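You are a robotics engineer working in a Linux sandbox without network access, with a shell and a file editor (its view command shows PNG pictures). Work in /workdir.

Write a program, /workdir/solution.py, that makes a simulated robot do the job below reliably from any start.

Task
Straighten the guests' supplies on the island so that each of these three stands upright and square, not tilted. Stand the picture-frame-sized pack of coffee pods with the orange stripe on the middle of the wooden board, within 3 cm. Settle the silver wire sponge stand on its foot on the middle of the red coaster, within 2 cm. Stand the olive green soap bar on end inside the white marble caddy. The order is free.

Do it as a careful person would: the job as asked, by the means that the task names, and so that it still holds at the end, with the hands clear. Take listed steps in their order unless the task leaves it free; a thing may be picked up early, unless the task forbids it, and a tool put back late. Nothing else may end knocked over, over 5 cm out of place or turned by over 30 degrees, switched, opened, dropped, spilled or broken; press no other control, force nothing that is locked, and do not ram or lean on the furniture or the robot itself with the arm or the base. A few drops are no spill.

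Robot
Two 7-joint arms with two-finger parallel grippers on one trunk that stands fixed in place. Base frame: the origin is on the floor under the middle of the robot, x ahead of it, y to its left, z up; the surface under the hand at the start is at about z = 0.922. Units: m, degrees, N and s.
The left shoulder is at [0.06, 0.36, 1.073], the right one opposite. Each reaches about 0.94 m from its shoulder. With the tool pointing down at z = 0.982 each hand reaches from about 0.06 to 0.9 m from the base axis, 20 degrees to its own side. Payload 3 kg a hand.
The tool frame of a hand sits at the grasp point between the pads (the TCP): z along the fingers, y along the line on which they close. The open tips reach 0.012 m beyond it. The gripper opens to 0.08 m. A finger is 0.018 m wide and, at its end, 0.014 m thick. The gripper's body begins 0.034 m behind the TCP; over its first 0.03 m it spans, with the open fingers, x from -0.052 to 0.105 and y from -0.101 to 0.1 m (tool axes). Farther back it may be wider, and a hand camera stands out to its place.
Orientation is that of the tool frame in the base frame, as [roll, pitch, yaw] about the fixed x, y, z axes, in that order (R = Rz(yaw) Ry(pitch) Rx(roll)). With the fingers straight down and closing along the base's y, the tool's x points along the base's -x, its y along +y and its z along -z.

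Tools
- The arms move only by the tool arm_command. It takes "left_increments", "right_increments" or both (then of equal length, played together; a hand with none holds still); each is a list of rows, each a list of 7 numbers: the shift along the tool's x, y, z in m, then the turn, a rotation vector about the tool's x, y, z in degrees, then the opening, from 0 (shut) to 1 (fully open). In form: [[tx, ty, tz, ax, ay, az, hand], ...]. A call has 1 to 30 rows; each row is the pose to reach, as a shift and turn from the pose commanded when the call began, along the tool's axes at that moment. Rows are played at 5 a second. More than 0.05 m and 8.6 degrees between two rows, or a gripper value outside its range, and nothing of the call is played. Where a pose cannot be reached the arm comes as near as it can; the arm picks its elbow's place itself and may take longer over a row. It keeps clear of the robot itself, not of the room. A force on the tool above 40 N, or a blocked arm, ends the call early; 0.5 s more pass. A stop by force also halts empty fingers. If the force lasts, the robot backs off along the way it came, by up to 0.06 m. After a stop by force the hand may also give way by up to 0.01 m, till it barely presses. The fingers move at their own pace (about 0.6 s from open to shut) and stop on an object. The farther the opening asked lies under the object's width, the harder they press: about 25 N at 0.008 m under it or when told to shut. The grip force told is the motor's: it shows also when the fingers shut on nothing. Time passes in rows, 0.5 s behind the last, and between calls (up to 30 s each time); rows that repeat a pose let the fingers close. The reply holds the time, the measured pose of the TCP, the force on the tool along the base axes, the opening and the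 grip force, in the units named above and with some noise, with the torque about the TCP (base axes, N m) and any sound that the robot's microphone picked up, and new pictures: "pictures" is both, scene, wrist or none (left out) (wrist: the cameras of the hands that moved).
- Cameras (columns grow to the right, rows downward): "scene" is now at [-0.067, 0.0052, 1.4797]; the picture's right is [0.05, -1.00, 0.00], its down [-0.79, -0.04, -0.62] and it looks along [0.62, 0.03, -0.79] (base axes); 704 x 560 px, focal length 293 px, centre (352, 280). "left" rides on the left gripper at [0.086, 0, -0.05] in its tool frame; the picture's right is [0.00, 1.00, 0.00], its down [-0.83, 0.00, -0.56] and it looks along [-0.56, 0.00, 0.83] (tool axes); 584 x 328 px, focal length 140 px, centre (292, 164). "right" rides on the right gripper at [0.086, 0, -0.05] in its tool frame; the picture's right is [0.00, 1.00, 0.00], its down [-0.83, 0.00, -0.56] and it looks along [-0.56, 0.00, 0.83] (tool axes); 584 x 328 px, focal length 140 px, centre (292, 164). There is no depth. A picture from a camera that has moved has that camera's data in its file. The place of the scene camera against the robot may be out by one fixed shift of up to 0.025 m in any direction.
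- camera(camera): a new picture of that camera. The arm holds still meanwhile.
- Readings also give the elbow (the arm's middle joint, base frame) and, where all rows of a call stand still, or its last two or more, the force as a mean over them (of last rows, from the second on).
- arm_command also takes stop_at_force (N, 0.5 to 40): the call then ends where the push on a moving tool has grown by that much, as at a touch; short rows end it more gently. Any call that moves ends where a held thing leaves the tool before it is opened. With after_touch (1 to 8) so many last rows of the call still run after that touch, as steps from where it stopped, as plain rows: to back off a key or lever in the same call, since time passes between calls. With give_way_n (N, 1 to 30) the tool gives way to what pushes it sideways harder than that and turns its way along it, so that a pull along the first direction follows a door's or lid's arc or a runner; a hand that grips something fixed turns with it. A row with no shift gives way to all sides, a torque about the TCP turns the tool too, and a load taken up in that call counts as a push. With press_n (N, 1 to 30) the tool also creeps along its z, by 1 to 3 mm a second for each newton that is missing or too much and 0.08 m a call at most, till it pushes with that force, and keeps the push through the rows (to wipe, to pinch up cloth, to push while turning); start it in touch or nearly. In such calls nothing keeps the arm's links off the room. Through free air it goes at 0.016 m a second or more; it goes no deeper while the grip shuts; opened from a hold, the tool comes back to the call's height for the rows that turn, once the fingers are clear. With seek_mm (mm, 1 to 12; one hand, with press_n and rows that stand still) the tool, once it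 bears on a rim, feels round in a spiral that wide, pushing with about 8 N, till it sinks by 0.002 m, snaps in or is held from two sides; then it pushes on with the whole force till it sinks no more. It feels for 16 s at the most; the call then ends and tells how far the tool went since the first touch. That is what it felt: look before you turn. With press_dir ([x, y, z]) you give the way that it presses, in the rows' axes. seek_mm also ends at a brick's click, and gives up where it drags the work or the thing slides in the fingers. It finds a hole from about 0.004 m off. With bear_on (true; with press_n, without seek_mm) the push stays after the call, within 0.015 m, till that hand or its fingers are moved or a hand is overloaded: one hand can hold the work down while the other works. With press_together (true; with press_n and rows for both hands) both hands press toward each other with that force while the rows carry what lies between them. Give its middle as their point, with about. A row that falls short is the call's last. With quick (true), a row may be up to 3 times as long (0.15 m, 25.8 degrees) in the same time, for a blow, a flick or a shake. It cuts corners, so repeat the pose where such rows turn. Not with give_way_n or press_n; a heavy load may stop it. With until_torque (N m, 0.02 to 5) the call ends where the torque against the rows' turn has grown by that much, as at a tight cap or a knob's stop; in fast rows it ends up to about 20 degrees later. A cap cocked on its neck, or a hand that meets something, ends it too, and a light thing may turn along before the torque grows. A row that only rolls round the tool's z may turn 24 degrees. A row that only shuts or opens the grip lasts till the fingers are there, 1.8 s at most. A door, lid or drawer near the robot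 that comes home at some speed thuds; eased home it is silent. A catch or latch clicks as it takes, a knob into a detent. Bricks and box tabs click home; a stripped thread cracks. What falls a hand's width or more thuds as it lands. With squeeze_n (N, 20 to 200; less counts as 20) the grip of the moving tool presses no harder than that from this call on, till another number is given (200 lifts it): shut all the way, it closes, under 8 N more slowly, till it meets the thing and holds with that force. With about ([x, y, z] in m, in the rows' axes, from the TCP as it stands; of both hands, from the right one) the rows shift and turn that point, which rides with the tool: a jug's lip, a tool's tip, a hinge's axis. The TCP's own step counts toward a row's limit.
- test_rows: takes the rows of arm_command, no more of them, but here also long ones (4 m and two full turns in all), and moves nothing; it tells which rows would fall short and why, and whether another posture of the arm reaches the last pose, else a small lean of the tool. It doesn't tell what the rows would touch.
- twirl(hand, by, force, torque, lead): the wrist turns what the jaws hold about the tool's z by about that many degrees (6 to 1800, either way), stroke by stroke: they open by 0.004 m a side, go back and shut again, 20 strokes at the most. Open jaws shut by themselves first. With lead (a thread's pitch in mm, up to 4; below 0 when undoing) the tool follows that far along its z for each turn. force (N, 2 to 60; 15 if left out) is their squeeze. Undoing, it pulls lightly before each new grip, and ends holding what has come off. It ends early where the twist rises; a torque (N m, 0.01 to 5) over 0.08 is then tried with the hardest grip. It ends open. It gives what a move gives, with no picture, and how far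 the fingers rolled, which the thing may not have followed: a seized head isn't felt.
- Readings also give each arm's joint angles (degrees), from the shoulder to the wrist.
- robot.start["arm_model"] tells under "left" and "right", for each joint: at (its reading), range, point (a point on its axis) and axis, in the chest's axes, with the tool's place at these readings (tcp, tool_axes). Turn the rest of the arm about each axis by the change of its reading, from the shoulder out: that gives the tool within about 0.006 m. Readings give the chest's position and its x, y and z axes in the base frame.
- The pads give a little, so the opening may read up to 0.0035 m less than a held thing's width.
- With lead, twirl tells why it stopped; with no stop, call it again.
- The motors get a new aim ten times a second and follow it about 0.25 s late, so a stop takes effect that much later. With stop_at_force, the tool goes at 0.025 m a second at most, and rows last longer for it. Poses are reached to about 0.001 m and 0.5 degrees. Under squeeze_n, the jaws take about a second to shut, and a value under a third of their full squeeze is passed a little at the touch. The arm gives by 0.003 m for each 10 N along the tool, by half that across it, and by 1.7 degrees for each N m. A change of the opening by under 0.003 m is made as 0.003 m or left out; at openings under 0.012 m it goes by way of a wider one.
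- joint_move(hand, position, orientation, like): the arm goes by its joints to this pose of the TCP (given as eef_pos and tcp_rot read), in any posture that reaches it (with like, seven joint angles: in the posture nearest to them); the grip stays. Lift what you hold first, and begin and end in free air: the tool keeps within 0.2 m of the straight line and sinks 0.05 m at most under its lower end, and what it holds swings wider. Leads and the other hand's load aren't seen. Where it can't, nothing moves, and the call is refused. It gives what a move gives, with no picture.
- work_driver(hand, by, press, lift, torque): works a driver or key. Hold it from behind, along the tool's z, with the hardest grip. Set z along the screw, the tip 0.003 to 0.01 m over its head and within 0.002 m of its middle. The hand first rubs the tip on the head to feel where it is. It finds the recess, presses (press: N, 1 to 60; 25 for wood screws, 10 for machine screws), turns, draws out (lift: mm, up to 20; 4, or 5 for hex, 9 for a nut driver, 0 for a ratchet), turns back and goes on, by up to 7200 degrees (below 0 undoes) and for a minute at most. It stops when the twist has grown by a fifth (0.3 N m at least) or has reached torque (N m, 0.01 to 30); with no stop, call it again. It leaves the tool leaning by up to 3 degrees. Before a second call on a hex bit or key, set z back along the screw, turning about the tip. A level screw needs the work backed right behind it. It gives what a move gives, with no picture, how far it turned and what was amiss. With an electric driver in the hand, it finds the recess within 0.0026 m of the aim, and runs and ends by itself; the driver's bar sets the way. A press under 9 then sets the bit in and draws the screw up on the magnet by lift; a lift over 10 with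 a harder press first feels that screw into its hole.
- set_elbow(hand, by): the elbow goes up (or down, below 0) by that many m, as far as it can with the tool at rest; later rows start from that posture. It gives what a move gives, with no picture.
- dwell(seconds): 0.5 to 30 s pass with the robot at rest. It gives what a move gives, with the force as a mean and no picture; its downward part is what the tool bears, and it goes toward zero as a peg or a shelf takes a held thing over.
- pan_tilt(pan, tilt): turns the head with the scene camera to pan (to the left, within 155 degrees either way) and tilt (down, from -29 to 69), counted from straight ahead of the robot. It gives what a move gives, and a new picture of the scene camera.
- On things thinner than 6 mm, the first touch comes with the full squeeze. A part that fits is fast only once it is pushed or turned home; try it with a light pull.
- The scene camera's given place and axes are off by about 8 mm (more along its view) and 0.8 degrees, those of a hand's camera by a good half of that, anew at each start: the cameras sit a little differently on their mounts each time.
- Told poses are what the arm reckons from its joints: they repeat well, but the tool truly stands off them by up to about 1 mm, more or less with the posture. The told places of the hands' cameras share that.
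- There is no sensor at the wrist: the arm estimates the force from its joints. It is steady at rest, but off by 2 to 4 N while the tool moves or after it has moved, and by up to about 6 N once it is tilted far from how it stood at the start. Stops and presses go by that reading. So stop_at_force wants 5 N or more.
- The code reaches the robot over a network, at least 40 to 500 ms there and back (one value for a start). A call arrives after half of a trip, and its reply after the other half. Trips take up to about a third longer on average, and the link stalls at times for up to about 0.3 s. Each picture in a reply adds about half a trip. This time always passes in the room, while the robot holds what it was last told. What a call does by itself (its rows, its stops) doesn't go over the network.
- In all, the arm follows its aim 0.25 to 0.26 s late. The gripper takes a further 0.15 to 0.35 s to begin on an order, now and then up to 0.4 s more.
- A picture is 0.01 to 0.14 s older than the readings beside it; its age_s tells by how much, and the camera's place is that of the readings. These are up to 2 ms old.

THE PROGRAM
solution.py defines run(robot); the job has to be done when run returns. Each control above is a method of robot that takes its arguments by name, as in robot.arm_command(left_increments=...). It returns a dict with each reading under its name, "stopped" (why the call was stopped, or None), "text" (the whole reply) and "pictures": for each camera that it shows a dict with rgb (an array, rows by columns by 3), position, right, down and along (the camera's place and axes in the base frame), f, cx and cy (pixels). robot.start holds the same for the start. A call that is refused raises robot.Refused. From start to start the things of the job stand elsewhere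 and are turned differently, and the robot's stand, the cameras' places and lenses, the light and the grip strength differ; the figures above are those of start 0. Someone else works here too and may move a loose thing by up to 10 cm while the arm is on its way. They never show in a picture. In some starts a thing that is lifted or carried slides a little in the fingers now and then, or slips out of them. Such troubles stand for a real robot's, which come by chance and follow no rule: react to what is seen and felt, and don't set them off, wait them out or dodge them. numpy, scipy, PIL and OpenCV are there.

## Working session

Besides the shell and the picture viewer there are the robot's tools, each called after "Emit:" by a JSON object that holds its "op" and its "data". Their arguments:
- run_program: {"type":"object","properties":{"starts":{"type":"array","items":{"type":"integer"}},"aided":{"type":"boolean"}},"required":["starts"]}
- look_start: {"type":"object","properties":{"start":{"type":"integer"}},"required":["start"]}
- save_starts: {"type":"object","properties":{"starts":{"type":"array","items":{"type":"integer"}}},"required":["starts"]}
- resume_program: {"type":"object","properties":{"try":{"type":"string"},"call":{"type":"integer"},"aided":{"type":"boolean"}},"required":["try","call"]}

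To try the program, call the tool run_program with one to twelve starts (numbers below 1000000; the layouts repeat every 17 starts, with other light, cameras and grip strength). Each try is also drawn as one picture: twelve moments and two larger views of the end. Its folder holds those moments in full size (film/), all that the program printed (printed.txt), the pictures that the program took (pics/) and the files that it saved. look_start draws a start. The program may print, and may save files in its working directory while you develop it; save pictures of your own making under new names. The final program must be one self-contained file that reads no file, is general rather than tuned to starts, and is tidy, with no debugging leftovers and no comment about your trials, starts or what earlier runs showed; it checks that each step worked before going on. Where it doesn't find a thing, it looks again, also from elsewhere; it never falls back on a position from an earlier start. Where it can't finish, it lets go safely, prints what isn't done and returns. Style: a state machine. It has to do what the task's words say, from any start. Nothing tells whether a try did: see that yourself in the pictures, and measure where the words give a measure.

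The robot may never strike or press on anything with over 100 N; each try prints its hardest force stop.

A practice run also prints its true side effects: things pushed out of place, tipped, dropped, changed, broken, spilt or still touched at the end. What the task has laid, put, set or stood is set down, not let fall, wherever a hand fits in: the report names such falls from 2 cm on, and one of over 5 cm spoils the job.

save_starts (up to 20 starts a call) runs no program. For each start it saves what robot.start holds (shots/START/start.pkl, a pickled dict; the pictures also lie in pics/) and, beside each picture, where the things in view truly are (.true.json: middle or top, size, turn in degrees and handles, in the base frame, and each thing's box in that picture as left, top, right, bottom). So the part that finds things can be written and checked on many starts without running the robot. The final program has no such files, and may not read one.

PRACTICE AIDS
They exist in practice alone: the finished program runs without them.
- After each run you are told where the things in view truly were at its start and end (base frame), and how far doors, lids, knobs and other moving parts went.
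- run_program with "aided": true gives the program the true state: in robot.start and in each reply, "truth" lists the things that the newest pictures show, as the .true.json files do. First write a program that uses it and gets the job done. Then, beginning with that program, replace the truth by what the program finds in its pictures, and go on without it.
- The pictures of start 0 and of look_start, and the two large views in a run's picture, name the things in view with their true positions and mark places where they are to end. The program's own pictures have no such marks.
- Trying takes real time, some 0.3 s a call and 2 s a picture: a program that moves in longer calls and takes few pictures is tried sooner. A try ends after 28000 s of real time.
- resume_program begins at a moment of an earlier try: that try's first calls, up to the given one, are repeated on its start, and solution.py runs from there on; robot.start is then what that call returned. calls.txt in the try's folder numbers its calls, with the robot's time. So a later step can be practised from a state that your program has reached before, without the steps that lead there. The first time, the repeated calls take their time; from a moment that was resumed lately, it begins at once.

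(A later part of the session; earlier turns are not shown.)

Emit:
{"op": "run_program", "data": {"starts": [2040,2041,2042,2043,2044,2045,2046,2047,2048]}}

```text
start 2040: the program ran to its end; ended at 229 s after 117 calls; force stops 0; side effects: none; picture: runs/016_start2040/film.png
truly, at the start (base frame, m): pack of refillable pods middle [0.319, -0.012, 1.004], turned -90.0 degrees; serving board top [0.527, -0.179, 0.944], turned -90.0 degrees; wire sponge stand middle [0.342, -0.143, 1.014], turned -13.0 degrees; silicone coaster middle [0.274, 0.117, 0.924], turned -32.0 degrees; olive soap bar middle [0.369, 0.342, 0.968], turned -136.0 degrees; wooden board middle [0.527, -0.179, 0.933], turned -90.0 degrees; bottle stopper middle [0.661, 0.143, 0.983], turned -96.0 degrees; bottle stopper middle [0.63, 0.112, 0.975], turned -96.0 degrees; marble caddy middle [0.647, 0.091, 0.985], turned -90.0 degrees; sprung end of the grey-tipped tension rod middle [0.35, 0.467, 0.93], slid to -0.0 (shut 0.0, open 0.05); sprung end of the white-tipped tension rod middle [0.592, -0.419, 0.885], slid to -0.0 (shut 0.0, open 0.05); white-tipped tension rod middle [0.403, -0.419, 0.885], turned 0.0 degrees; hand towel middle [0.575, 0.598, 0.933], its own corners [[0.487, 0.46, 0.925], [0.494, 0.457, 0.93], [0.501, 0.459, 0.936], [0.488, 0.475, 0.941]], 26% lying open; hand towel middle [0.789, 0.399, 0.928], its own corners [[0.701, 0.117, 0.925], [0.704, 0.117, 0.931], [0.707, 0.674, 0.931], [0.705, 0.676, 0.925]], 53% lying open
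truly, at the end (base frame, m): pack of refillable pods middle [0.526, -0.179, 1.026], turned -90.0 degrees; serving board top [0.527, -0.179, 0.944], turned -90.0 degrees; wire sponge stand middle [0.27, 0.128, 1.019], turned -32.0 degrees; silicone coaster middle [0.274, 0.117, 0.924], turned -32.0 degrees; olive soap bar middle [0.647, 0.064, 0.975], turned -180.0 degrees; sprung end of the grey-tipped tension rod middle [0.35, 0.467, 0.93], slid to -0.0 (shut 0.0, open 0.05); wooden board middle [0.527, -0.179, 0.933], turned -90.0 degrees; white-tipped tension rod middle [0.403, -0.419, 0.885], turned 0.0 degrees; hand towel middle [0.575, 0.598, 0.933], its own corners [[0.487, 0.46, 0.925], [0.494, 0.457, 0.93], [0.501, 0.459, 0.936], [0.488, 0.475, 0.941]], 26% lying open; grey-tipped tension rod middle [0.35, 0.655, 0.93], turned -90.0 degrees; sprung end of the white-tipped tension rod middle [0.592, -0.419, 0.885], slid to -0.0 (shut 0.0, open 0.05)
truly, parts that move: sprung end of the grey-tipped tension rod slides from 0 (shut) to 50 (open) mm: -0 at the start, -0 to -0 on the way, -0 at the end; sprung end of the white-tipped tension rod slides from 0 (shut) to 50 (open) mm: -0 at the start, -0 to -0 on the way, -0 at the end; right island drawer slides from 0 (shut) to 300 (open) mm: 0 at the start, 0 to 0 on the way, 0 at the end; left island drawer slides from 0 (shut) to 300 (open) mm: 0 at the start, 0 to 0 on the way, 0 at the end

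start 2041: the program ran to its end; ended at 264 s after 115 calls; force stops 0; side effects: none; picture: runs/016_start2041/film.png
truly, at the start (base frame, m): pack of refillable pods middle [0.391, 0.196, 1.004], turned -90.0 degrees; serving board top [0.556, -0.135, 0.944], turned -174.0 degrees; wire sponge stand middle [0.306, 0.118, 1.014], turned 6.0 degrees; silicone coaster middle [0.301, 0.35, 0.924], turned -142.0 degrees; olive soap bar middle [0.441, 0.299, 0.968], turned -166.0 degrees; wooden board middle [0.556, -0.135, 0.933], turned -174.0 degrees; sprung end of the grey-tipped tension rod middle [0.35, 0.517, 0.93], slid to -0.0 (shut 0.0, open 0.05); bottle stopper middle [0.629, 0.162, 0.975], turned -96.0 degrees; marble caddy middle [0.646, 0.141, 0.985], turned -90.0 degrees; hand towel middle [0.575, 0.649, 0.933], its own corners [[0.486, 0.51, 0.925], [0.494, 0.507, 0.93], [0.501, 0.509, 0.936], [0.488, 0.525, 0.941]], 26% lying open; bottle stopper middle [0.66, 0.193, 0.983], turned -96.0 degrees; grey-tipped tension rod middle [0.35, 0.705, 0.93], turned -90.0 degrees; hand towel middle [0.789, 0.449, 0.928], its own corners [[0.701, 0.167, 0.925], [0.704, 0.167, 0.931], [0.707, 0.724, 0.931], [0.704, 0.727, 0.925]], 53% lying open; right island drawer middle [0.381, 0.029, 0.784], slid to 0.0 (shut 0.0, open 0.3)
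truly, at the end (base frame, m): pack of refillable pods middle [0.557, -0.134, 1.026], turned -84.0 degrees; serving board top [0.556, -0.135, 0.944], turned -174.0 degrees; wire sponge stand middle [0.3, 0.365, 1.019], turned -52.0 degrees; silicone coaster middle [0.301, 0.35, 0.924], turned -142.0 degrees; olive soap bar middle [0.646, 0.117, 0.975], turned -180.0 degrees; sprung end of the grey-tipped tension rod middle [0.35, 0.517, 0.93], slid to -0.0 (shut 0.0, open 0.05); white-tipped tension rod middle [0.403, -0.369, 0.885], turned 0.0 degrees; wooden board middle [0.556, -0.135, 0.933], turned -174.0 degrees; sprung end of the white-tipped tension rod middle [0.592, -0.369, 0.885], slid to -0.0 (shut 0.0, open 0.05); bottle stopper middle [0.66, 0.193, 0.983], turned -96.0 degrees; bottle stopper middle [0.629, 0.162, 0.975], turned -96.0 degrees; hand towel middle [0.575, 0.649, 0.933], its own corners [[0.486, 0.51, 0.925], [0.494, 0.507, 0.93], [0.501, 0.509, 0.936], [0.488, 0.525, 0.941]], 26% lying open
truly, parts that move: sprung end of the grey-tipped tension rod slides from 0 (shut) to 50 (open) mm: -0 at the start, -0 to -0 on the way, -0 at the end; right island drawer slides from 0 (shut) to 300 (open) mm: 0 at the start, 0 to 0 on the way, 0 at the end; sprung end of the white-tipped tension rod slides from 0 (shut) to 50 (open) mm: -0 at the start, -0 to -0 on the way, -0 at the end; left island drawer slides from 0 (shut) to 300 (open) mm: 0 at the start, 0 to 0 on the way, 0 at the end

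start 2042: the program ran to its end; ended at 304 s after 137 calls; force stops 0; side effects: none; picture: runs/016_start2042/film.png
truly, at the start (base frame, m): pack of refillable pods middle [0.49, 0.071, 1.004], turned -90.0 degrees; serving board top [0.426, -0.209, 0.944], turned -90.0 degrees; wire sponge stand middle [0.236, -0.187, 1.014], turned -132.0 degrees; silicone coaster middle [0.37, 0.06, 0.924], turned -35.0 degrees; olive soap bar middle [0.187, 0.18, 0.968], turned -96.0 degrees; bottle stopper middle [0.611, 0.093, 0.983], turned -96.0 degrees; bottle stopper middle [0.58, 0.062, 0.975], turned -96.0 degrees; marble caddy middle [0.597, 0.041, 0.985], turned -90.0 degrees; wooden board middle [0.426, -0.209, 0.933], turned -90.0 degrees; sprung end of the white-tipped tension rod middle [0.542, -0.469, 0.885], slid to -0.0 (shut 0.0, open 0.05); hand towel middle [0.739, 0.349, 0.928], its own corners [[0.651, 0.067, 0.925], [0.654, 0.067, 0.931], [0.657, 0.624, 0.931], [0.655, 0.626, 0.925]], 53% lying open; sprung end of the grey-tipped tension rod middle [0.3, 0.417, 0.93], slid to -0.0 (shut 0.0, open 0.05)
truly, at the end (base frame, m): pack of refillable pods middle [0.428, -0.208, 1.026], turned -90.0 degrees; serving board top [0.426, -0.209, 0.944], turned -90.0 degrees; wire sponge stand middle [0.383, 0.063, 1.019], turned -125.0 degrees; silicone coaster middle [0.37, 0.06, 0.924], turned -35.0 degrees; olive soap bar middle [0.596, 0.013, 0.975], turned 179.0 degrees; wooden board middle [0.426, -0.209, 0.933], turned -90.0 degrees; sprung end of the grey-tipped tension rod middle [0.3, 0.417, 0.93], slid to -0.0 (shut 0.0, open 0.05); hand towel middle [0.525, 0.548, 0.933], its own corners [[0.437, 0.41, 0.925],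 [0.444, 0.407, 0.93], [0.451, 0.409, 0.936], [0.438, 0.425, 0.941]], 26% lying open; grey-tipped tension rod middle [0.3, 0.605, 0.93], turned -90.0 degrees; white-tipped tension rod middle [0.353, -0.469, 0.885], turned 0.0 degrees; sprung end of the white-tipped tension rod middle [0.542, -0.469, 0.885], slid to -0.0 (shut 0.0, open 0.05)
truly, parts that move: sprung end of the white-tipped tension rod slides from 0 (shut) to 50 (open) mm: -0 at the start, -0 to -0 on the way, -0 at the end; sprung end of the grey-tipped tension rod slides from 0 (shut) to 50 (open) mm: -0 at the start, -0 to -0 on the way, -0 at the end; left island drawer slides from 0 (shut) to 300 (open) mm: 0 at the start, 0 to 0 on the way, 0 at the end; right island drawer slides from 0 (shut) to 300 (open) mm: 0 at the start, 0 to 0 on the way, 0 at the end

start 2043: the program ran to its end; ended at 308 s after 150 calls; force stops 0; side effects: none; picture: runs/016_start2043/film.png
truly, at the start (base frame, m): pack of refillable pods middle [0.474, 0.159, 1.004], turned -90.0 degrees; serving board top [0.481, -0.258, 0.944], turned -175.0 degrees; wire sponge stand middle [0.27, 0.075, 1.014], turned 40.0 degrees; silicone coaster middle [0.28, 0.251, 0.924], turned 85.0 degrees; olive soap bar middle [0.581, 0.372, 0.968], turned 171.0 degrees; marble caddy well top [0.596, 0.091, 0.929], turned -90.0 degrees; wooden board middle [0.481, -0.258, 0.933], turned -175.0 degrees; marble caddy middle [0.596, 0.091, 0.985], turned -90.0 degrees; bottle stopper middle [0.579, 0.112, 0.975], turned -96.0 degrees; bottle stopper middle [0.61, 0.143, 0.983], turned -96.0 degrees; hand towel middle [0.525, 0.599, 0.933], its own corners [[0.436, 0.46, 0.925], [0.444, 0.457,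 0.93], [0.451, 0.459, 0.936], [0.438, 0.475, 0.941]], 26% lying open; sprung end of the grey-tipped tension rod middle [0.3, 0.467, 0.93], slid to -0.0 (shut 0.0, open 0.05); hand towel middle [0.739, 0.399, 0.928], its own corners [[0.651, 0.117, 0.925], [0.654, 0.117, 0.931], [0.657, 0.674, 0.931], [0.654, 0.677, 0.925]], 53% lying open; sprung end of the white-tipped tension rod middle [0.542, -0.419, 0.885], slid to -0.0 (shut 0.0, open 0.05)
truly, at the end (base frame, m): pack of refillable pods middle [0.481, -0.256, 1.026], turned -85.0 degrees; serving board top [0.481, -0.258, 0.944], turned -175.0 degrees; wire sponge stand middle [0.27, 0.26, 1.019], turned -6.0 degrees; silicone coaster middle [0.28, 0.251, 0.924], turned 85.0 degrees; olive soap bar middle [0.597, 0.065, 0.975], turned -179.0 degrees; wooden board middle [0.481, -0.258, 0.933], turned -175.0 degrees; sprung end of the grey-tipped tension rod middle [0.3, 0.467, 0.93], slid to -0.0 (shut 0.0, open 0.05); white-tipped tension rod middle [0.353, -0.419, 0.885], turned 0.0 degrees; hand towel middle [0.525, 0.599, 0.933], its own corners [[0.436, 0.46, 0.925], [0.444, 0.457, 0.93], [0.451, 0.459, 0.936], [0.438, 0.475, 0.941]], 26% lying open; sprung end of the white-tipped tension rod middle [0.542, -0.419, 0.885], slid to -0.0 (shut 0.0, open 0.05); bottle stopper middle [0.61, 0.143, 0.983], turned -96.0 degrees; grey-tipped tension rod middle [0.3, 0.655, 0.93], turned -90.0 degrees
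truly, parts that move: sprung end of the grey-tipped tension rod slides from 0 (shut) to 50 (open) mm: -0 at the start, -0 to -0 on the way, -0 at the end; sprung end of the white-tipped tension rod slides from 0 (shut) to 50 (open) mm: -0 at the start, -0 to -0 on the way, -0 at the end; left island drawer slides from 0 (shut) to 300 (open) mm: 0 at the start, 0 to 0 on the way, 0 at the end; right island drawer slides from 0 (shut) to 300 (open) mm: 0 at the start, 0 to 0 on the way, 0 at the end

start 2044: the program ran to its end; ended at 229 s after 116 calls; force stops 0; side effects: none; picture: runs/016_start2044/film.png
truly, at the start (base frame, m): pack of refillable pods middle [0.257, 0.123, 1.004], turned -90.0 degrees; serving board top [0.538, -0.26, 0.944], turned 88.0 degrees; wire sponge stand middle [0.308, -0.18, 1.014], turned -50.0 degrees; silicone coaster middle [0.343, 0.271, 0.924], turned -77.0 degrees; olive soap bar middle [0.39, 0.042, 0.968], turned -7.0 degrees; marble caddy well top [0.646, 0.041, 0.929], turned -90.0 degrees; bottle stopper middle [0.66, 0.093, 0.983], turned -96.0 degrees; bottle stopper middle [0.629, 0.062, 0.975], turned -96.0 degrees; wooden board middle [0.538, -0.26, 0.933], turned 88.0 degrees; marble caddy middle [0.646, 0.041, 0.985], turned -90.0 degrees; hand towel middle [0.789, 0.349, 0.928], its own corners [[0.701, 0.067, 0.925], [0.704, 0.067, 0.931], [0.707, 0.624, 0.931], [0.704, 0.627, 0.925]], 53% lying open; hand towel middle [0.575, 0.549, 0.933], its own corners [[0.486, 0.41, 0.925], [0.494, 0.407, 0.93], [0.501, 0.409, 0.936], [0.488, 0.425, 0.941]], 26% lying open; sprung end of the grey-tipped tension rod middle [0.35, 0.417, 0.93], slid to -0.0 (shut 0.0, open 0.05); sprung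 end of the white-tipped tension rod middle [0.592, -0.469, 0.885], slid to -0.0 (shut 0.0, open 0.05); white-tipped tension rod middle [0.403, -0.469, 0.885], turned 0.0 degrees
truly, at the end (base frame, m): pack of refillable pods middle [0.538, -0.258, 1.026], turned -92.0 degrees; serving board top [0.538, -0.26, 0.944], turned 89.0 degrees; wire sponge stand middle [0.349, 0.283, 1.019], turned -78.0 degrees; silicone coaster middle [0.343, 0.271, 0.924], turned -77.0 degrees; olive soap bar middle [0.649, 0.012, 0.975], turned 0.0 degrees; sprung end of the grey-tipped tension rod middle [0.35, 0.417, 0.93], slid to -0.0 (shut 0.0, open 0.05); wooden board middle [0.538, -0.26, 0.933], turned 89.0 degrees; hand towel middle [0.575, 0.549, 0.933], its own corners [[0.486, 0.41, 0.925], [0.494, 0.407, 0.93], [0.501, 0.409, 0.936], [0.488, 0.425, 0.941]], 26% lying open; grey-tipped tension rod middle [0.35, 0.605, 0.93], turned -90.0 degrees; white-tipped tension rod middle [0.403, -0.469, 0.885], turned 0.0 degrees; sprung end of the white-tipped tension rod middle [0.592, -0.469, 0.885], slid to -0.0 (shut 0.0, open 0.05)
truly, parts that move: sprung end of the grey-tipped tension rod slides from 0 (shut) to 50 (open) mm: -0 at the start, -0 to -0 on the way, -0 at the end; sprung end of the white-tipped tension rod slides from 0 (shut) to 50 (open) mm: -0 at the start, -0 to -0 on the way, -0 at the end; right island drawer slides from 0 (shut) to 300 (open) mm: 0 at the start, 0 to 0 on the way, 0 at the end; left island drawer slides from 0 (shut) to 300 (open) mm: 0 at the start, 0 to 0 on the way, 0 at the end

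start 2045: the program ran to its end; ended at 280 s after 148 calls; force stops 0; side effects: none; picture: runs/016_start2045/film.png
truly, at the start (base frame, m): pack of refillable pods middle [0.295, 0.176, 1.004], turned -90.0 degrees; serving board top [0.476, -0.209, 0.944], turned -90.0 degrees; wire sponge stand middle [0.267, -0.165, 1.014], turned 67.0 degrees; silicone coaster middle [0.265, 0.045, 0.924], turned 144.0 degrees; olive soap bar middle [0.491, 0.362, 0.968], turned -151.0 degrees; wooden board middle [0.476, -0.209, 0.933], turned -90.0 degrees; sprung end of the grey-tipped tension rod middle [0.35, 0.417, 0.93], slid to -0.0 (shut 0.0, open 0.05); bottle stopper middle [0.661, 0.093, 0.983], turned -96.0 degrees; bottle stopper middle [0.63, 0.062, 0.975], turned -96.0 degrees; marble caddy middle [0.647, 0.041, 0.985], turned -90.0 degrees; hand towel middle [0.575, 0.548, 0.933], its own corners [[0.487, 0.41, 0.925], [0.494, 0.407, 0.93], [0.501, 0.409, 0.936], [0.488, 0.425, 0.941]], 26% lying open; hand towel middle [0.789, 0.349, 0.928], its own corners [[0.701, 0.067, 0.925], [0.704, 0.067, 0.931], [0.707, 0.624, 0.931], [0.705, 0.626, 0.925]], 53% lying open; white-tipped tension rod middle [0.403, -0.469, 0.885], turned 0.0 degrees; right island drawer middle [0.381, -0.071, 0.784], slid to 0.0 (shut 0.0, open 0.3); sprung end of the white-tipped tension rod middle [0.592, -0.469, 0.885], slid to -0.0 (shut 0.0, open 0.05); grey-tipped tension rod middle [0.35, 0.605, 0.93], turned -90.0 degrees
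truly, at the end (base frame, m): pack of refillable pods middle [0.477, -0.207, 1.026], turned -90.0 degrees; serving board top [0.476, -0.209, 0.944], turned -90.0 degrees; wire sponge stand middle [0.254, 0.041, 1.019], turned 54.0 degrees; silicone coaster middle [0.265, 0.045, 0.924], turned 144.0 degrees; olive soap bar middle [0.647, 0.014, 0.975], turned 180.0 degrees; sprung end of the grey-tipped tension rod middle [0.35, 0.417, 0.93], slid to -0.0 (shut 0.0, open 0.05); wooden board middle [0.476, -0.209, 0.933], turned -90.0 degrees; hand towel middle [0.575, 0.548, 0.933], its own corners [[0.487, 0.41, 0.925], [0.494, 0.407, 0.93], [0.501, 0.409, 0.936], [0.488, 0.425, 0.941]], 26% lying open; grey-tipped tension rod middle [0.35, 0.605, 0.93], turned -90.0 degrees; white-tipped tension rod middle [0.403, -0.469, 0.885], turned 0.0 degrees; sprung end of the white-tipped tension rod middle [0.592, -0.469, 0.885], slid to -0.0 (shut 0.0, open 0.05)
truly, parts that move: sprung end of the grey-tipped tension rod slides from 0 (shut) to 50 (open) mm: -0 at the start, -0 to -0 on the way, -0 at the end; right island drawer slides from 0 (shut) to 300 (open) mm: 0 at the start, 0 to 0 on the way, 0 at the end; sprung end of the white-tipped tension rod slides from 0 (shut) to 50 (open) mm: -0 at the start, -0 to -0 on the way, -0 at the end; left island drawer slides from 0 (shut) to 300 (open) mm: 0 at the start, 0 to 0 on the way, 0 at the end

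start 2046: the program ran to its end; ended at 336 s after 149 calls; force stops 0; side effects: none; picture: runs/016_start2046/film.png
truly, at the start (base frame, m): pack of refillable pods middle [0.48, 0.255, 1.004], turned -90.0 degrees; serving board top [0.484, -0.187, 0.944], turned -84.0 degrees; wire sponge stand middle [0.247, -0.15, 1.014], turned -175.0 degrees; silicone coaster middle [0.312, 0.076, 0.924], turned 103.0 degrees; olive soap bar middle [0.352, 0.326, 0.968], turned 101.0 degrees; marble caddy well top [0.597, 0.091, 0.929], turned -90.0 degrees; wooden board middle [0.484, -0.187, 0.933], turned -84.0 degrees; marble caddy middle [0.597, 0.091, 0.985], turned -90.0 degrees; bottle stopper middle [0.58, 0.112, 0.975], turned -96.0 degrees; bottle stopper middle [0.611, 0.143, 0.983], turned -96.0 degrees; sprung end of the grey-tipped tension rod middle [0.3, 0.467, 0.93], slid to -0.0 (shut 0.0, open 0.05)
truly, at the end (base frame, m): pack of refillable pods middle [0.484, -0.188, 1.026], turned -84.0 degrees; serving board top [0.484, -0.187, 0.944], turned -84.0 degrees; wire sponge stand middle [0.322, 0.069, 1.019], turned -168.0 degrees; silicone coaster middle [0.312, 0.076, 0.924], turned 103.0 degrees; olive soap bar middle [0.596, 0.064, 0.975], turned 180.0 degrees; sprung end of the grey-tipped tension rod middle [0.3, 0.467, 0.93], slid to -0.0 (shut 0.0, open 0.05); wooden board middle [0.484, -0.187, 0.933], turned -84.0 degrees; white-tipped tension rod middle [0.353, -0.419, 0.885], turned 0.0 degrees; hand towel middle [0.525, 0.598, 0.933], its own corners [[0.437, 0.46, 0.925], [0.444, 0.457, 0.93], [0.451, 0.459, 0.936], [0.438, 0.475, 0.941]], 26% lying open; sprung end of the white-tipped tension rod middle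 [0.542, -0.419, 0.885], slid to -0.0 (shut 0.0, open 0.05); bottle stopper middle [0.611, 0.143, 0.983], turned -96.0 degrees; grey-tipped tension rod middle [0.3, 0.655, 0.93], turned -90.0 degrees; bottle stopper middle [0.58, 0.112, 0.975], turned -96.0 degrees
truly, parts that move: sprung end of the grey-tipped tension rod slides from 0 (shut) to 50 (open) mm: -0 at the start, -0 to -0 on the way, -0 at the end; sprung end of the white-tipped tension rod slides from 0 (shut) to 50 (open) mm: -0 at the start, -0 to -0 on the way, -0 at the end; right island drawer slides from 0 (shut) to 300 (open) mm: 0 at the start, 0 to 0 on the way, 0 at the end; left island drawer slides from 0 (shut) to 300 (open) mm: 0 at the start, 0 to 0 on the way, 0 at the end

start 2047: the program ran to its end; ended at 328 s after 148 calls; force stops 0; side effects: none; picture: runs/016_start2047/film.png
truly, at the start (base frame, m): pack of refillable pods middle [0.357, 0.13, 1.004], turned -90.0 degrees; serving board top [0.437, -0.201, 0.944], turned 93.0 degrees; wire sponge stand middle [0.215, 0.072, 1.014], turned 51.0 degrees; silicone coaster middle [0.271, 0.191, 0.924], turned 157.0 degrees; olive soap bar middle [0.549, 0.378, 0.968], turned 142.0 degrees; marble caddy well top [0.597, 0.091, 0.929], turned -90.0 degrees; wooden board middle [0.437, -0.201, 0.933], turned 93.0 degrees; sprung end of the grey-tipped tension rod middle [0.3, 0.467, 0.93], slid to -0.0 (shut 0.0, open 0.05); bottle stopper middle [0.611, 0.143, 0.983], turned -96.0 degrees; bottle stopper middle [0.58, 0.112, 0.975], turned -96.0 degrees; marble caddy middle [0.597, 0.091, 0.985], turned -90.0 degrees; hand towel middle [0.525, 0.598, 0.933], its own corners [[0.437, 0.46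, 0.925], [0.444, 0.457, 0.93], [0.451, 0.459, 0.936], [0.438, 0.475, 0.941]], 26% lying open; hand towel middle [0.739, 0.399, 0.928], its own corners [[0.651, 0.117, 0.925], [0.654, 0.117, 0.931], [0.657, 0.674, 0.931], [0.655, 0.676, 0.925]], 53% lying open; grey-tipped tension rod middle [0.3, 0.655, 0.93], turned -90.0 degrees
truly, at the end (base frame, m): pack of refillable pods middle [0.435, -0.201, 1.026], turned -87.0 degrees; serving board top [0.437, -0.201, 0.944], turned 93.0 degrees; wire sponge stand middle [0.277, 0.18, 1.019], turned 156.0 degrees; silicone coaster middle [0.271, 0.191, 0.924], turned 157.0 degrees; olive soap bar middle [0.597, 0.065, 0.975], turned -180.0 degrees; wooden board middle [0.437, -0.201, 0.933], turned 93.0 degrees; sprung end of the grey-tipped tension rod middle [0.3, 0.467, 0.93], slid to -0.0 (shut 0.0, open 0.05); white-tipped tension rod middle [0.353, -0.419, 0.885], turned 0.0 degrees; hand towel middle [0.525, 0.598, 0.933], its own corners [[0.437, 0.46, 0.925], [0.444, 0.457, 0.93], [0.451, 0.459, 0.936], [0.438, 0.475, 0.941]], 26% lying open; sprung end of the white-tipped tension rod middle [0.542, -0.419, 0.885], slid to -0.0 (shut 0.0, open 0.05); bottle stopper middle [0.611, 0.143, 0.983], turned -96.0 degrees; grey-tipped tension rod middle [0.3, 0.655, 0.93], turned -90.0 degrees; bottle stopper middle [0.58, 0.112, 0.975], turned -96.0 degrees
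truly, parts that move: sprung end of the grey-tipped tension rod slides from 0 (shut) to 50 (open) mm: -0 at the start, -0 to -0 on the way, -0 at the end; sprung end of the white-tipped tension rod slides from 0 (shut) to 50 (open) mm: -0 at the start, -0 to -0 on the way, -0 at the end; left island drawer slides from 0 (shut) to 300 (open) mm: 0 at the start, 0 to 0 on the way, 0 at the end; right island drawer slides from 0 (shut) to 300 (open) mm: 0 at the start, 0 to 0 on the way, 0 at the end

start 2048: the program ran to its end; ended at 227 s after 117 calls; force stops 0; side effects: none; picture: runs/016_start2048/film.png
truly, at the start (base frame, m): pack of refillable pods middle [0.408, 0.143, 1.004], turned -90.0 degrees; serving board top [0.76, -0.238, 0.944], turned 174.0 degrees; wire sponge stand middle [0.373, -0.128, 1.014], turned -135.0 degrees; silicone coaster middle [0.319, 0.065, 0.924], turned -162.0 degrees; olive soap bar middle [0.331, 0.271, 0.968], turned 47.0 degrees; marble caddy well top [0.696, -0.009, 0.929], turned -90.0 degrees; marble caddy middle [0.696, -0.009, 0.985], turned -90.0 degrees; bottle stopper middle [0.679, 0.012, 0.975], turned -96.0 degrees; wooden board middle [0.76, -0.238, 0.933], turned 174.0 degrees; bottle stopper middle [0.711, 0.043, 0.983], turned -96.0 degrees; sprung end of the grey-tipped tension rod middle [0.4, 0.367, 0.93], slid to -0.0 (shut 0.0, open 0.05); right island drawer middle [0.431, -0.121, 0.784], slid to 0.0 (shut 0.0, open 0.3); hand towel middle [0.625, 0.498, 0.933], its own corners [[0.537, 0.36, 0.925], [0.544, 0.357, 0.93], [0.551, 0.359, 0.936], [0.538, 0.375, 0.941]], 26% lying open
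truly, at the end (base frame, m): pack of refillable pods middle [0.76, -0.24, 1.026], turned -96.0 degrees; serving board top [0.76, -0.238, 0.944], turned 174.0 degrees; wire sponge stand middle [0.331, 0.061, 1.019], turned -161.0 degrees; silicone coaster middle [0.319, 0.065, 0.924], turned -162.0 degrees; olive soap bar middle [0.697, -0.037, 0.975], turned -180.0 degrees; sprung end of the grey-tipped tension rod middle [0.4, 0.367, 0.93], slid to -0.0 (shut 0.0, open 0.05); grey-tipped tension rod middle [0.4, 0.555, 0.93], turned -90.0 degrees; hand towel middle [0.625, 0.498, 0.933], its own corners [[0.537, 0.36, 0.925], [0.544, 0.357, 0.93], [0.551, 0.359, 0.936], [0.538, 0.375, 0.941]], 26% lying open; white-tipped tension rod middle [0.453, -0.519, 0.885], turned 0.0 degrees
truly, parts that move: sprung end of the grey-tipped tension rod slides from 0 (shut) to 50 (open) mm: -0 at the start, -0 to -0 on the way, -0 at the end; right island drawer slides from 0 (shut) to 300 (open) mm: 0 at the start, 0 to 0 on the way, 0 at the end; left island drawer slides from 0 (shut) to 300 (open) mm: 0 at the start, 0 to 0 on the way, 0 at the end; sprung end of the white-tipped tension rod slides from 0 (shut) to 50 (open) mm: -0 at the start, -0 to -0 on the way, -0 at the end
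```

Emit:
{"op": "run_program", "data": {"starts": [2049,2050,2051,2052,2053,2054,2055,2056]}}

```text
start 2049: the program ran to its end; ended at 250 s after 124 calls; force stops 0; side effects: none; picture: runs/017_start2049/film.png
truly, at the start (base frame, m): pack of refillable pods middle [0.363, 0.335, 1.004], turned -90.0 degrees; serving board top [0.402, -0.137, 0.944], turned -88.0 degrees; wire sponge stand middle [0.369, 0.133, 1.014], turned 139.0 degrees; silicone coaster middle [0.236, 0.231, 0.924], turned 124.0 degrees; olive soap bar middle [0.493, 0.384, 0.968], turned 122.0 degrees; marble caddy well top [0.596, 0.141, 0.929], turned -90.0 degrees; sprung end of the grey-tipped tension rod middle [0.3, 0.517, 0.93], slid to -0.0 (shut 0.0, open 0.05); bottle stopper middle [0.579, 0.162, 0.975], turned -96.0 degrees; marble caddy middle [0.596, 0.141, 0.985], turned -90.0 degrees; hand towel middle [0.525, 0.649, 0.933], its own corners [[0.436, 0.51, 0.925], [0.444, 0.507, 0.93], [0.451, 0.509, 0.936], [0.438, 0.525, 0.941]], 26% lying open; bottle stopper middle [0.61, 0.193, 0.983], turned -96.0 degrees; wooden board middle [0.402, -0.137, 0.933], turned -88.0 degrees; grey-tipped tension rod middle [0.3, 0.705, 0.93], turned -90.0 degrees; hand towel middle [0.739, 0.449, 0.928], its own corners [[0.651, 0.167, 0.925], [0.654, 0.167, 0.931], [0.657, 0.724, 0.931], [0.654, 0.727, 0.925]], 53% lying open; left island drawer middle [0.331, 0.588, 0.784], slid to 0.0 (shut 0.0, open 0.3)
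truly, at the end (base frame, m): pack of refillable pods middle [0.403, -0.135, 1.026], turned -88.0 degrees; serving board top [0.402, -0.137, 0.944], turned -88.0 degrees; wire sponge stand middle [0.249, 0.228, 1.019], turned -146.0 degrees; silicone coaster middle [0.236, 0.231, 0.924], turned 124.0 degrees; olive soap bar middle [0.597, 0.117, 0.975], turned -180.0 degrees; sprung end of the grey-tipped tension rod middle [0.3, 0.517, 0.93], slid to -0.0 (shut 0.0, open 0.05); wooden board middle [0.402, -0.137, 0.933], turned -88.0 degrees; white-tipped tension rod middle [0.353, -0.369, 0.885], turned 0.0 degrees; sprung end of the white-tipped tension rod middle [0.542, -0.369, 0.885], slid to -0.0 (shut 0.0, open 0.05); bottle stopper middle [0.61, 0.193, 0.983], turned -96.0 degrees; bottle stopper middle [0.579, 0.162, 0.975], turned -96.0 degrees; hand towel middle [0.525, 0.649, 0.933], its own corners [[0.436, 0.51, 0.925], [0.444, 0.507, 0.93], [0.451, 0.509, 0.936], [0.438, 0.525, 0.941]], 26% lying open; marble caddy middle [0.596, 0.141, 0.985], turned -90.0 degrees
truly, parts that move: sprung end of the grey-tipped tension rod slides from 0 (shut) to 50 (open) mm: -0 at the start, -0 to -0 on the way, -0 at the end; left island drawer slides from 0 (shut) to 300 (open) mm: 0 at the start, 0 to 0 on the way, 0 at the end; sprung end of the white-tipped tension rod slides from 0 (shut) to 50 (open) mm: -0 at the start, -0 to -0 on the way, -0 at the end; right island drawer slides from 0 (shut) to 300 (open) mm: 0 at the start, 0 to 0 on the way, 0 at the end

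start 2050: the program ran to its end; ended at 223 s after 116 calls; force stops 0; side effects: none; picture: runs/017_start2050/film.png
truly, at the start (base frame, m): pack of refillable pods middle [0.54, 0.077, 1.004], turned -90.0 degrees; serving board top [0.611, -0.271, 0.944], turned 154.0 degrees; wire sponge stand middle [0.259, -0.147, 1.014], turned 98.0 degrees; silicone coaster middle [0.436, 0.004, 0.924], turned -149.0 degrees; olive soap bar middle [0.444, 0.281, 0.968], turned 104.0 degrees; marble caddy well top [0.647, 0.041, 0.929], turned -90.0 degrees; bottle stopper middle [0.661, 0.093, 0.983], turned -96.0 degrees; wooden board middle [0.611, -0.271, 0.933], turned 154.0 degrees; bottle stopper middle [0.63, 0.062, 0.975], turned -96.0 degrees; marble caddy middle [0.647, 0.041, 0.985], turned -90.0 degrees; hand towel middle [0.789, 0.349, 0.928], its own corners [[0.701, 0.067, 0.925], [0.704, 0.067, 0.931], [0.707, 0.624, 0.931], [0.705, 0.626, 0.925]], 53% lying open; sprung end of the grey-tipped tension rod middle [0.35, 0.417, 0.93], slid to -0.0 (shut 0.0, open 0.05); hand towel middle [0.575, 0.548, 0.933], its own corners [[0.487, 0.41, 0.925], [0.494, 0.407, 0.93], [0.501, 0.409, 0.936], [0.488, 0.425, 0.941]], 26% lying open
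truly, at the end (base frame, m): pack of refillable pods middle [0.61, -0.273, 1.026], turned -116.0 degrees; serving board top [0.611, -0.271, 0.944], turned 154.0 degrees; wire sponge stand middle [0.433, -0.009, 1.019], turned 122.0 degrees; silicone coaster middle [0.436, 0.004, 0.924], turned -149.0 degrees; olive soap bar middle [0.644, 0.015, 0.975], turned -180.0 degrees; sprung end of the grey-tipped tension rod middle [0.35, 0.417, 0.93], slid to -0.0 (shut 0.0, open 0.05); wooden board middle [0.611, -0.271, 0.933], turned 154.0 degrees; hand towel middle [0.575, 0.548, 0.933], its own corners [[0.487, 0.41, 0.925], [0.494, 0.407, 0.93], [0.501, 0.409, 0.936], [0.488, 0.425, 0.941]], 26% lying open; grey-tipped tension rod middle [0.35, 0.605, 0.93], turned -90.0 degrees; white-tipped tension rod middle [0.403, -0.469, 0.885], turned 0.0 degrees; sprung end of the white-tipped tension rod middle [0.592, -0.469, 0.885], slid to -0.0 (shut 0.0, open 0.05)
truly, parts that move: sprung end of the grey-tipped tension rod slides from 0 (shut) to 50 (open) mm: -0 at the start, -0 to -0 on the way, -0 at the end; sprung end of the white-tipped tension rod slides from 0 (shut) to 50 (open) mm: -0 at the start, -0 to -0 on the way, -0 at the end; left island drawer slides from 0 (shut) to 300 (open) mm: 0 at the start, 0 to 0 on the way, 0 at the end; right island drawer slides from 0 (shut) to 300 (open) mm: 0 at the start, 0 to 0 on the way, 0 at the end

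start 2051: the program ran to its end; ended at 278 s after 117 calls; force stops 0; side effects: none; picture: runs/017_start2051/film.png
truly, at the start (base frame, m): pack of refillable pods middle [0.206, 0.1, 1.004], turned -90.0 degrees; serving board top [0.479, -0.18, 0.944], turned 11.0 degrees; wire sponge stand middle [0.223, -0.114, 1.014], turned 70.0 degrees; silicone coaster middle [0.286, 0.304, 0.924], turned 117.0 degrees; olive soap bar middle [0.347, 0.059, 0.968], turned -31.0 degrees; marble caddy well top [0.597, 0.091, 0.929], turned -90.0 degrees; wooden board middle [0.479, -0.18, 0.933], turned 11.0 degrees; bottle stopper middle [0.611, 0.143, 0.983], turned -96.0 degrees; bottle stopper middle [0.58, 0.112, 0.975], turned -96.0 degrees; marble caddy middle [0.597, 0.091, 0.985], turned -90.0 degrees; hand towel middle [0.739, 0.399, 0.928], its own corners [[0.651, 0.117, 0.925], [0.654, 0.117, 0.931], [0.657, 0.674, 0.931], [0.655, 0.676, 0.925]], 53% lying open; sprung end of the white-tipped tension rod middle [0.542, -0.419, 0.885], slid to -0.0 (shut 0.0, open 0.05)
truly, at the end (base frame, m): pack of refillable pods middle [0.478, -0.178, 1.026], turned -79.0 degrees; serving board top [0.479, -0.18, 0.944], turned 11.0 degrees; wire sponge stand middle [0.297, 0.3, 1.019], turned -153.0 degrees; silicone coaster middle [0.286, 0.304, 0.924], turned 117.0 degrees; olive soap bar middle [0.596, 0.064, 0.975], turned 0.0 degrees; sprung end of the grey-tipped tension rod middle [0.3, 0.467, 0.93], slid to -0.0 (shut 0.0, open 0.05); wooden board middle [0.479, -0.18, 0.933], turned 11.0 degrees; white-tipped tension rod middle [0.353, -0.419, 0.885], turned 0.0 degrees; hand towel middle [0.525, 0.598, 0.933], its own corners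 [[0.437, 0.46, 0.925], [0.444, 0.457, 0.93], [0.451, 0.459, 0.936], [0.438, 0.475, 0.941]], 26% lying open; sprung end of the white-tipped tension rod middle [0.542, -0.419, 0.885], slid to -0.0 (shut 0.0, open 0.05); bottle stopper middle [0.611, 0.143, 0.983], turned -96.0 degrees; grey-tipped tension rod middle [0.3, 0.655, 0.93], turned -90.0 degrees
truly, parts that move: sprung end of the white-tipped tension rod slides from 0 (shut) to 50 (open) mm: -0 at the start, -0 to -0 on the way, -0 at the end; sprung end of the grey-tipped tension rod slides from 0 (shut) to 50 (open) mm: -0 at the start, -0 to -0 on the way, -0 at the end; right island drawer slides from 0 (shut) to 300 (open) mm: 0 at the start, 0 to 0 on the way, 0 at the end; left island drawer slides from 0 (shut) to 300 (open) mm: 0 at the start, 0 to 0 on the way, 0 at the end

start 2052: the program ran to its end; ended at 230 s after 117 calls; force stops 0; side effects: none; picture: runs/017_start2052/film.png
truly, at the start (base frame, m): pack of refillable pods middle [0.599, 0.017, 1.004], turned -90.0 degrees; serving board top [0.696, -0.263, 0.944], turned 18.0 degrees; wire sponge stand middle [0.405, 0.003, 1.014], turned 36.0 degrees; silicone coaster middle [0.383, 0.23, 0.924], turned -55.0 degrees; olive soap bar middle [0.681, 0.172, 0.968], turned 75.0 degrees; wooden board middle [0.696, -0.263, 0.933], turned 18.0 degrees; bottle stopper middle [0.729, 0.062, 0.975], turned -96.0 degrees; marble caddy middle [0.746, 0.041, 0.985], turned -90.0 degrees; sprung end of the grey-tipped tension rod middle [0.45, 0.417, 0.93], slid to -0.0 (shut 0.0, open 0.05); bottle stopper middle [0.76, 0.093, 0.983], turned -96.0 degrees; right island drawer middle [0.481, -0.071, 0.784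], slid to 0.0 (shut 0.0, open 0.3); white-tipped tension rod middle [0.503, -0.469, 0.885], turned 0.0 degrees; sprung end of the white-tipped tension rod middle [0.692, -0.469, 0.885], slid to -0.0 (shut 0.0, open 0.05)
truly, at the end (base frame, m): pack of refillable pods middle [0.697, -0.261, 1.026], turned -72.0 degrees; serving board top [0.696, -0.263, 0.944], turned 18.0 degrees; wire sponge stand middle [0.369, 0.231, 1.019], turned 35.0 degrees; silicone coaster middle [0.383, 0.23, 0.924], turned -55.0 degrees; olive soap bar middle [0.748, 0.014, 0.975], turned -180.0 degrees; sprung end of the grey-tipped tension rod middle [0.45, 0.417, 0.93], slid to -0.0 (shut 0.0, open 0.05); grey-tipped tension rod middle [0.45, 0.605, 0.93], turned -90.0 degrees; white-tipped tension rod middle [0.503, -0.469, 0.885], turned 0.0 degrees; wooden board middle [0.696, -0.263, 0.933], turned 18.0 degrees; hand towel middle [0.675, 0.549, 0.933], its own corners [[0.586, 0.41, 0.925], [0.594, 0.407, 0.93], [0.601, 0.409, 0.936], [0.588, 0.425, 0.941]], 26% lying open
truly, parts that move: sprung end of the grey-tipped tension rod slides from 0 (shut) to 50 (open) mm: -0 at the start, -0 to -0 on the way, -0 at the end; right island drawer slides from 0 (shut) to 300 (open) mm: 0 at the start, 0 to 0 on the way, 0 at the end; sprung end of the white-tipped tension rod slides from 0 (shut) to 50 (open) mm: -0 at the start, -0 to -0 on the way, -0 at the end; left island drawer slides from 0 (shut) to 300 (open) mm: 0 at the start, 0 to 0 on the way, 0 at the end

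start 2053: the program ran to its end; ended at 455 s after 205 calls; force stops 0; side effects: soap bar tipped; picture: runs/017_start2053/film.png
truly, at the start (base frame, m): pack of refillable pods middle [0.537, 0.114, 1.004], turned -90.0 degrees; serving board top [0.634, -0.181, 0.944], turned 157.0 degrees; wire sponge stand middle [0.265, -0.252, 1.014], turned -11.0 degrees; silicone coaster middle [0.265, 0.09, 0.924], turned -86.0 degrees; olive soap bar middle [0.311, 0.305, 0.968], turned 150.0 degrees; marble caddy well top [0.647, 0.091, 0.929], turned -90.0 degrees; bottle stopper middle [0.661, 0.143, 0.983], turned -96.0 degrees; bottle stopper middle [0.63, 0.112, 0.975], turned -96.0 degrees; marble caddy middle [0.647, 0.091, 0.985], turned -90.0 degrees; wooden board middle [0.634, -0.181, 0.933], turned 157.0 degrees; sprung end of the grey-tipped tension rod middle [0.35, 0.467, 0.93], slid to -0.0 (shut 0.0, open 0.05); hand towel middle [0.789, 0.399, 0.928], its own corners [[0.701, 0.117, 0.925], [0.704, 0.117, 0.931], [0.707, 0.674, 0.931], [0.705, 0.676, 0.925]], 53% lying open; sprung end of the white-tipped tension rod middle [0.592, -0.419, 0.885], slid to -0.0 (shut 0.0, open 0.05); hand towel middle [0.575, 0.598, 0.933], its own corners [[0.487, 0.46, 0.925], [0.494, 0.457, 0.93], [0.501, 0.459, 0.936], [0.488, 0.475, 0.941]], 26% lying open
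truly, at the end (base frame, m): pack of refillable pods middle [0.635, -0.179, 1.026], turned -113.0 degrees; serving board top [0.634, -0.181, 0.944], turned 157.0 degrees; wire sponge stand middle [0.255, 0.096, 1.019], turned 4.0 degrees; silicone coaster middle [0.265, 0.09, 0.924], turned -86.0 degrees; olive soap bar middle [0.647, 0.064, 0.975], turned -179.0 degrees; sprung end of the grey-tipped tension rod middle [0.35, 0.467, 0.93], slid to -0.0 (shut 0.0, open 0.05); white-tipped tension rod middle [0.403, -0.419, 0.885], turned 0.0 degrees; hand towel middle [0.575, 0.598, 0.933], its own corners [[0.487, 0.46, 0.925], [0.494, 0.457, 0.93], [0.501, 0.459, 0.936], [0.488, 0.475, 0.941]], 26% lying open; wooden board middle [0.634, -0.181, 0.933], turned 157.0 degrees; grey-tipped tension rod middle [0.35, 0.655, 0.93], turned -90.0 degrees; sprung end of the white-tipped tension rod middle [0.592, -0.419, 0.885], slid to -0.0 (shut 0.0, open 0.05)
truly, parts that move: sprung end of the grey-tipped tension rod slides from 0 (shut) to 50 (open) mm: -0 at the start, -0 to -0 on the way, -0 at the end; sprung end of the white-tipped tension rod slides from 0 (shut) to 50 (open) mm: -0 at the start, -0 to -0 on the way, -0 at the end; left island drawer slides from 0 (shut) to 300 (open) mm: 0 at the start, 0 to 0 on the way, 0 at the end; right island drawer slides from 0 (shut) to 300 (open) mm: 0 at the start, 0 to 0 on the way, 0 at the end

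start 2054: the program ran to its end; ended at 355 s after 198 calls; force stops 0; side effects: none; picture: runs/017_start2054/film.png
truly, at the start (base frame, m): pack of refillable pods middle [0.394, 0.16, 1.004], turned -90.0 degrees; serving board top [0.527, -0.131, 0.944], turned -13.0 degrees; wire sponge stand middle [0.271, 0.166, 1.014], turned 171.0 degrees; silicone coaster middle [0.429, 0.36, 0.924], turned 86.0 degrees; olive soap bar middle [0.536, 0.121, 0.968], turned -100.0 degrees; marble caddy well top [0.647, 0.141, 0.929], turned -90.0 degrees; wooden board middle [0.527, -0.131, 0.933], turned -13.0 degrees; marble caddy middle [0.647, 0.141, 0.985], turned -90.0 degrees; bottle stopper middle [0.661, 0.193, 0.983], turned -96.0 degrees; bottle stopper middle [0.63, 0.162, 0.975], turned -96.0 degrees; sprung end of the grey-tipped tension rod middle [0.35, 0.517, 0.93], slid to -0.0 (shut 0.0, open 0.05); hand towel middle [0.789, 0.449, 0.928], its own corners [[0.701, 0.167, 0.925], [0.704, 0.167, 0.931], [0.707, 0.724, 0.931], [0.705, 0.726, 0.925]], 53% lying open; hand towel middle [0.575, 0.648, 0.933], its own corners [[0.487, 0.51, 0.925], [0.494, 0.507, 0.93], [0.501, 0.509, 0.936], [0.488, 0.525, 0.941]], 26% lying open; grey-tipped tension rod middle [0.35, 0.705, 0.93], turned -90.0 degrees
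truly, at the end (base frame, m): pack of refillable pods middle [0.528, -0.132, 1.026], turned -103.0 degrees; serving board top [0.527, -0.131, 0.944], turned -13.0 degrees; wire sponge stand middle [0.436, 0.352, 1.019], turned 177.0 degrees; silicone coaster middle [0.429, 0.36, 0.924], turned 86.0 degrees; olive soap bar middle [0.647, 0.115, 0.975], turned -180.0 degrees; sprung end of the grey-tipped tension rod middle [0.35, 0.517, 0.93], slid to -0.0 (shut 0.0, open 0.05); white-tipped tension rod middle [0.403, -0.369, 0.885], turned 0.0 degrees; wooden board middle [0.527, -0.131, 0.933], turned -13.0 degrees; sprung end of the white-tipped tension rod middle [0.592, -0.369, 0.885], slid to -0.0 (shut 0.0, open 0.05); bottle stopper middle [0.661, 0.193, 0.983], turned -96.0 degrees; bottle stopper middle [0.63, 0.162, 0.975], turned -96.0 degrees; hand towel middle [0.575, 0.648, 0.933], its own corners [[0.487, 0.51, 0.925], [0.494, 0.507, 0.93], [0.501, 0.509, 0.936], [0.488, 0.525, 0.941]], 26% lying open
truly, parts that move: sprung end of the grey-tipped tension rod slides from 0 (shut) to 50 (open) mm: -0 at the start, -0 to -0 on the way, -0 at the end; sprung end of the white-tipped tension rod slides from 0 (shut) to 50 (open) mm: -0 at the start, -0 to -0 on the way, -0 at the end; right island drawer slides from 0 (shut) to 300 (open) mm: 0 at the start, 0 to 0 on the way, 0 at the end; left island drawer slides from 0 (shut) to 300 (open) mm: 0 at the start, 0 to 0 on the way, 0 at the end

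start 2055: the program ran to its end; ended at 211 s after 115 calls; force stops 0; side effects: none; picture: runs/017_start2055/film.png
truly, at the start (base frame, m): pack of refillable pods middle [0.321, 0.294, 1.004], turned -90.0 degrees; serving board top [0.426, -0.109, 0.944], turned -90.0 degrees; wire sponge stand middle [0.236, -0.062, 1.014], turned -123.0 degrees; silicone coaster middle [0.385, 0.148, 0.924], turned -31.0 degrees; olive soap bar middle [0.582, 0.301, 0.968], turned 101.0 degrees; marble caddy well top [0.597, 0.141, 0.929], turned -90.0 degrees; bottle stopper middle [0.611, 0.193, 0.983], turned -96.0 degrees; wooden board middle [0.426, -0.109, 0.933], turned -90.0 degrees; marble caddy middle [0.597, 0.141, 0.985], turned -90.0 degrees; bottle stopper middle [0.58, 0.162, 0.975], turned -96.0 degrees; hand towel middle [0.739, 0.449, 0.928], its own corners [[0.651, 0.167, 0.925], [0.654, 0.167, 0.931], [0.657, 0.724, 0.931], [0.655, 0.726, 0.925]], 53% lying open; hand towel middle [0.525, 0.648, 0.933], its own corners [[0.437, 0.51, 0.925], [0.444, 0.507, 0.93], [0.451, 0.509, 0.936], [0.438, 0.525, 0.941]], 26% lying open; sprung end of the grey-tipped tension rod middle [0.3, 0.517, 0.93], slid to -0.0 (shut 0.0, open 0.05)
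truly, at the end (base frame, m): pack of refillable pods middle [0.426, -0.11, 1.026], turned -90.0 degrees; serving board top [0.426, -0.109, 0.944], turned -90.0 degrees; wire sponge stand middle [0.398, 0.152, 1.019], turned -121.0 degrees; silicone coaster middle [0.385, 0.148, 0.924], turned -31.0 degrees; olive soap bar middle [0.596, 0.114, 0.975], turned 180.0 degrees; sprung end of the grey-tipped tension rod middle [0.3, 0.517, 0.93], slid to -0.0 (shut 0.0, open 0.05); white-tipped tension rod middle [0.353, -0.369, 0.885], turned 0.0 degrees; wooden board middle [0.426, -0.109, 0.933], turned -90.0 degrees; sprung end of the white-tipped tension rod middle [0.542, -0.369, 0.885], slid to -0.0 (shut 0.0, open 0.05); bottle stopper middle [0.611, 0.193, 0.983], turned -96.0 degrees; bottle stopper middle [0.58, 0.162, 0.975], turned -96.0 degrees; hand towel middle [0.525, 0.648, 0.933], its own corners [[0.437, 0.51, 0.925], [0.444, 0.507, 0.93], [0.451, 0.509, 0.936], [0.438, 0.525, 0.941]], 26% lying open; marble caddy middle [0.597, 0.141, 0.985], turned -90.0 degrees
truly, parts that move: sprung end of the grey-tipped tension rod slides from 0 (shut) to 50 (open) mm: -0 at the start, -0 to -0 on the way, -0 at the end; sprung end of the white-tipped tension rod slides from 0 (shut) to 50 (open) mm: -0 at the start, -0 to -0 on the way, -0 at the end; right island drawer slides from 0 (shut) to 300 (open) mm: 0 at the start, 0 to 0 on the way, 0 at the end; left island drawer slides from 0 (shut) to 300 (open) mm: 0 at the start, 0 to 0 on the way, 0 at the end

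start 2056: the program ran to its end; ended at 263 s after 130 calls; force stops 0; side effects: none; picture: runs/017_start2056/film.png
truly, at the start (base frame, m): pack of refillable pods middle [0.44, 0.073, 1.004], turned -90.0 degrees; serving board top [0.411, -0.236, 0.944], turned 28.0 degrees; wire sponge stand middle [0.355, 0.024, 1.014], turned 3.0 degrees; silicone coaster middle [0.244, 0.195, 0.924], turned 173.0 degrees; olive soap bar middle [0.61, 0.225, 0.968], turned -76.0 degrees; marble caddy well top [0.597, 0.041, 0.929], turned -90.0 degrees; bottle stopper middle [0.611, 0.093, 0.983], turned -96.0 degrees; marble caddy middle [0.597, 0.041, 0.985], turned -90.0 degrees; bottle stopper middle [0.58, 0.062, 0.975], turned -96.0 degrees; wooden board middle [0.411, -0.236, 0.933], turned 28.0 degrees; hand towel middle [0.739, 0.349, 0.928], its own corners [[0.651, 0.067, 0.925], [0.654, 0.067, 0.931], [0.657, 0.624, 0.931], [0.655, 0.626, 0.925]], 53% lying open; sprung end of the grey-tipped tension rod middle [0.3, 0.417, 0.93], slid to -0.0 (shut 0.0, open 0.05); hand towel middle [0.525, 0.548, 0.933], its own corners [[0.437, 0.41, 0.925], [0.444, 0.407, 0.93], [0.451, 0.409, 0.936], [0.438, 0.425, 0.941]], 26% lying open
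truly, at the end (base frame, m): pack of refillable pods middle [0.411, -0.234, 1.026], turned -61.0 degrees; serving board top [0.411, -0.236, 0.944], turned 28.0 degrees; wire sponge stand middle [0.254, 0.204, 1.019], turned -99.0 degrees; silicone coaster middle [0.244, 0.195, 0.924], turned 173.0 degrees; olive soap bar middle [0.596, 0.013, 0.975], turned 0.0 degrees; wooden board middle [0.411, -0.236, 0.933], turned 28.0 degrees; sprung end of the grey-tipped tension rod middle [0.3, 0.417, 0.93], slid to -0.0 (shut 0.0, open 0.05); hand towel middle [0.525, 0.548, 0.933], its own corners [[0.437, 0.41, 0.925], [0.444, 0.407, 0.93], [0.451, 0.409, 0.936], [0.438, 0.425, 0.941]], 26% lying open; grey-tipped tension rod middle [0.3, 0.605, 0.93], turned -90.0 degrees; white-tipped tension rod middle [0.353, -0.469, 0.885], turned 0.0 degrees; sprung end of the white-tipped tension rod middle [0.542, -0.469, 0.885], slid to -0.0 (shut 0.0, open 0.05)
truly, parts that move: sprung end of the grey-tipped tension rod slides from 0 (shut) to 50 (open) mm: -0 at the start, -0 to -0 on the way, -0 at the end; sprung end of the white-tipped tension rod slides from 0 (shut) to 50 (open) mm: -0 at the start, -0 to -0 on the way, -0 at the end; left island drawer slides from 0 (shut) to 300 (open) mm: 0 at the start, 0 to 0 on the way, 0 at the end; right island drawer slides from 0 (shut) to 300 (open) mm: 0 at the start, 0 to 0 on the way, 0 at the end
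```

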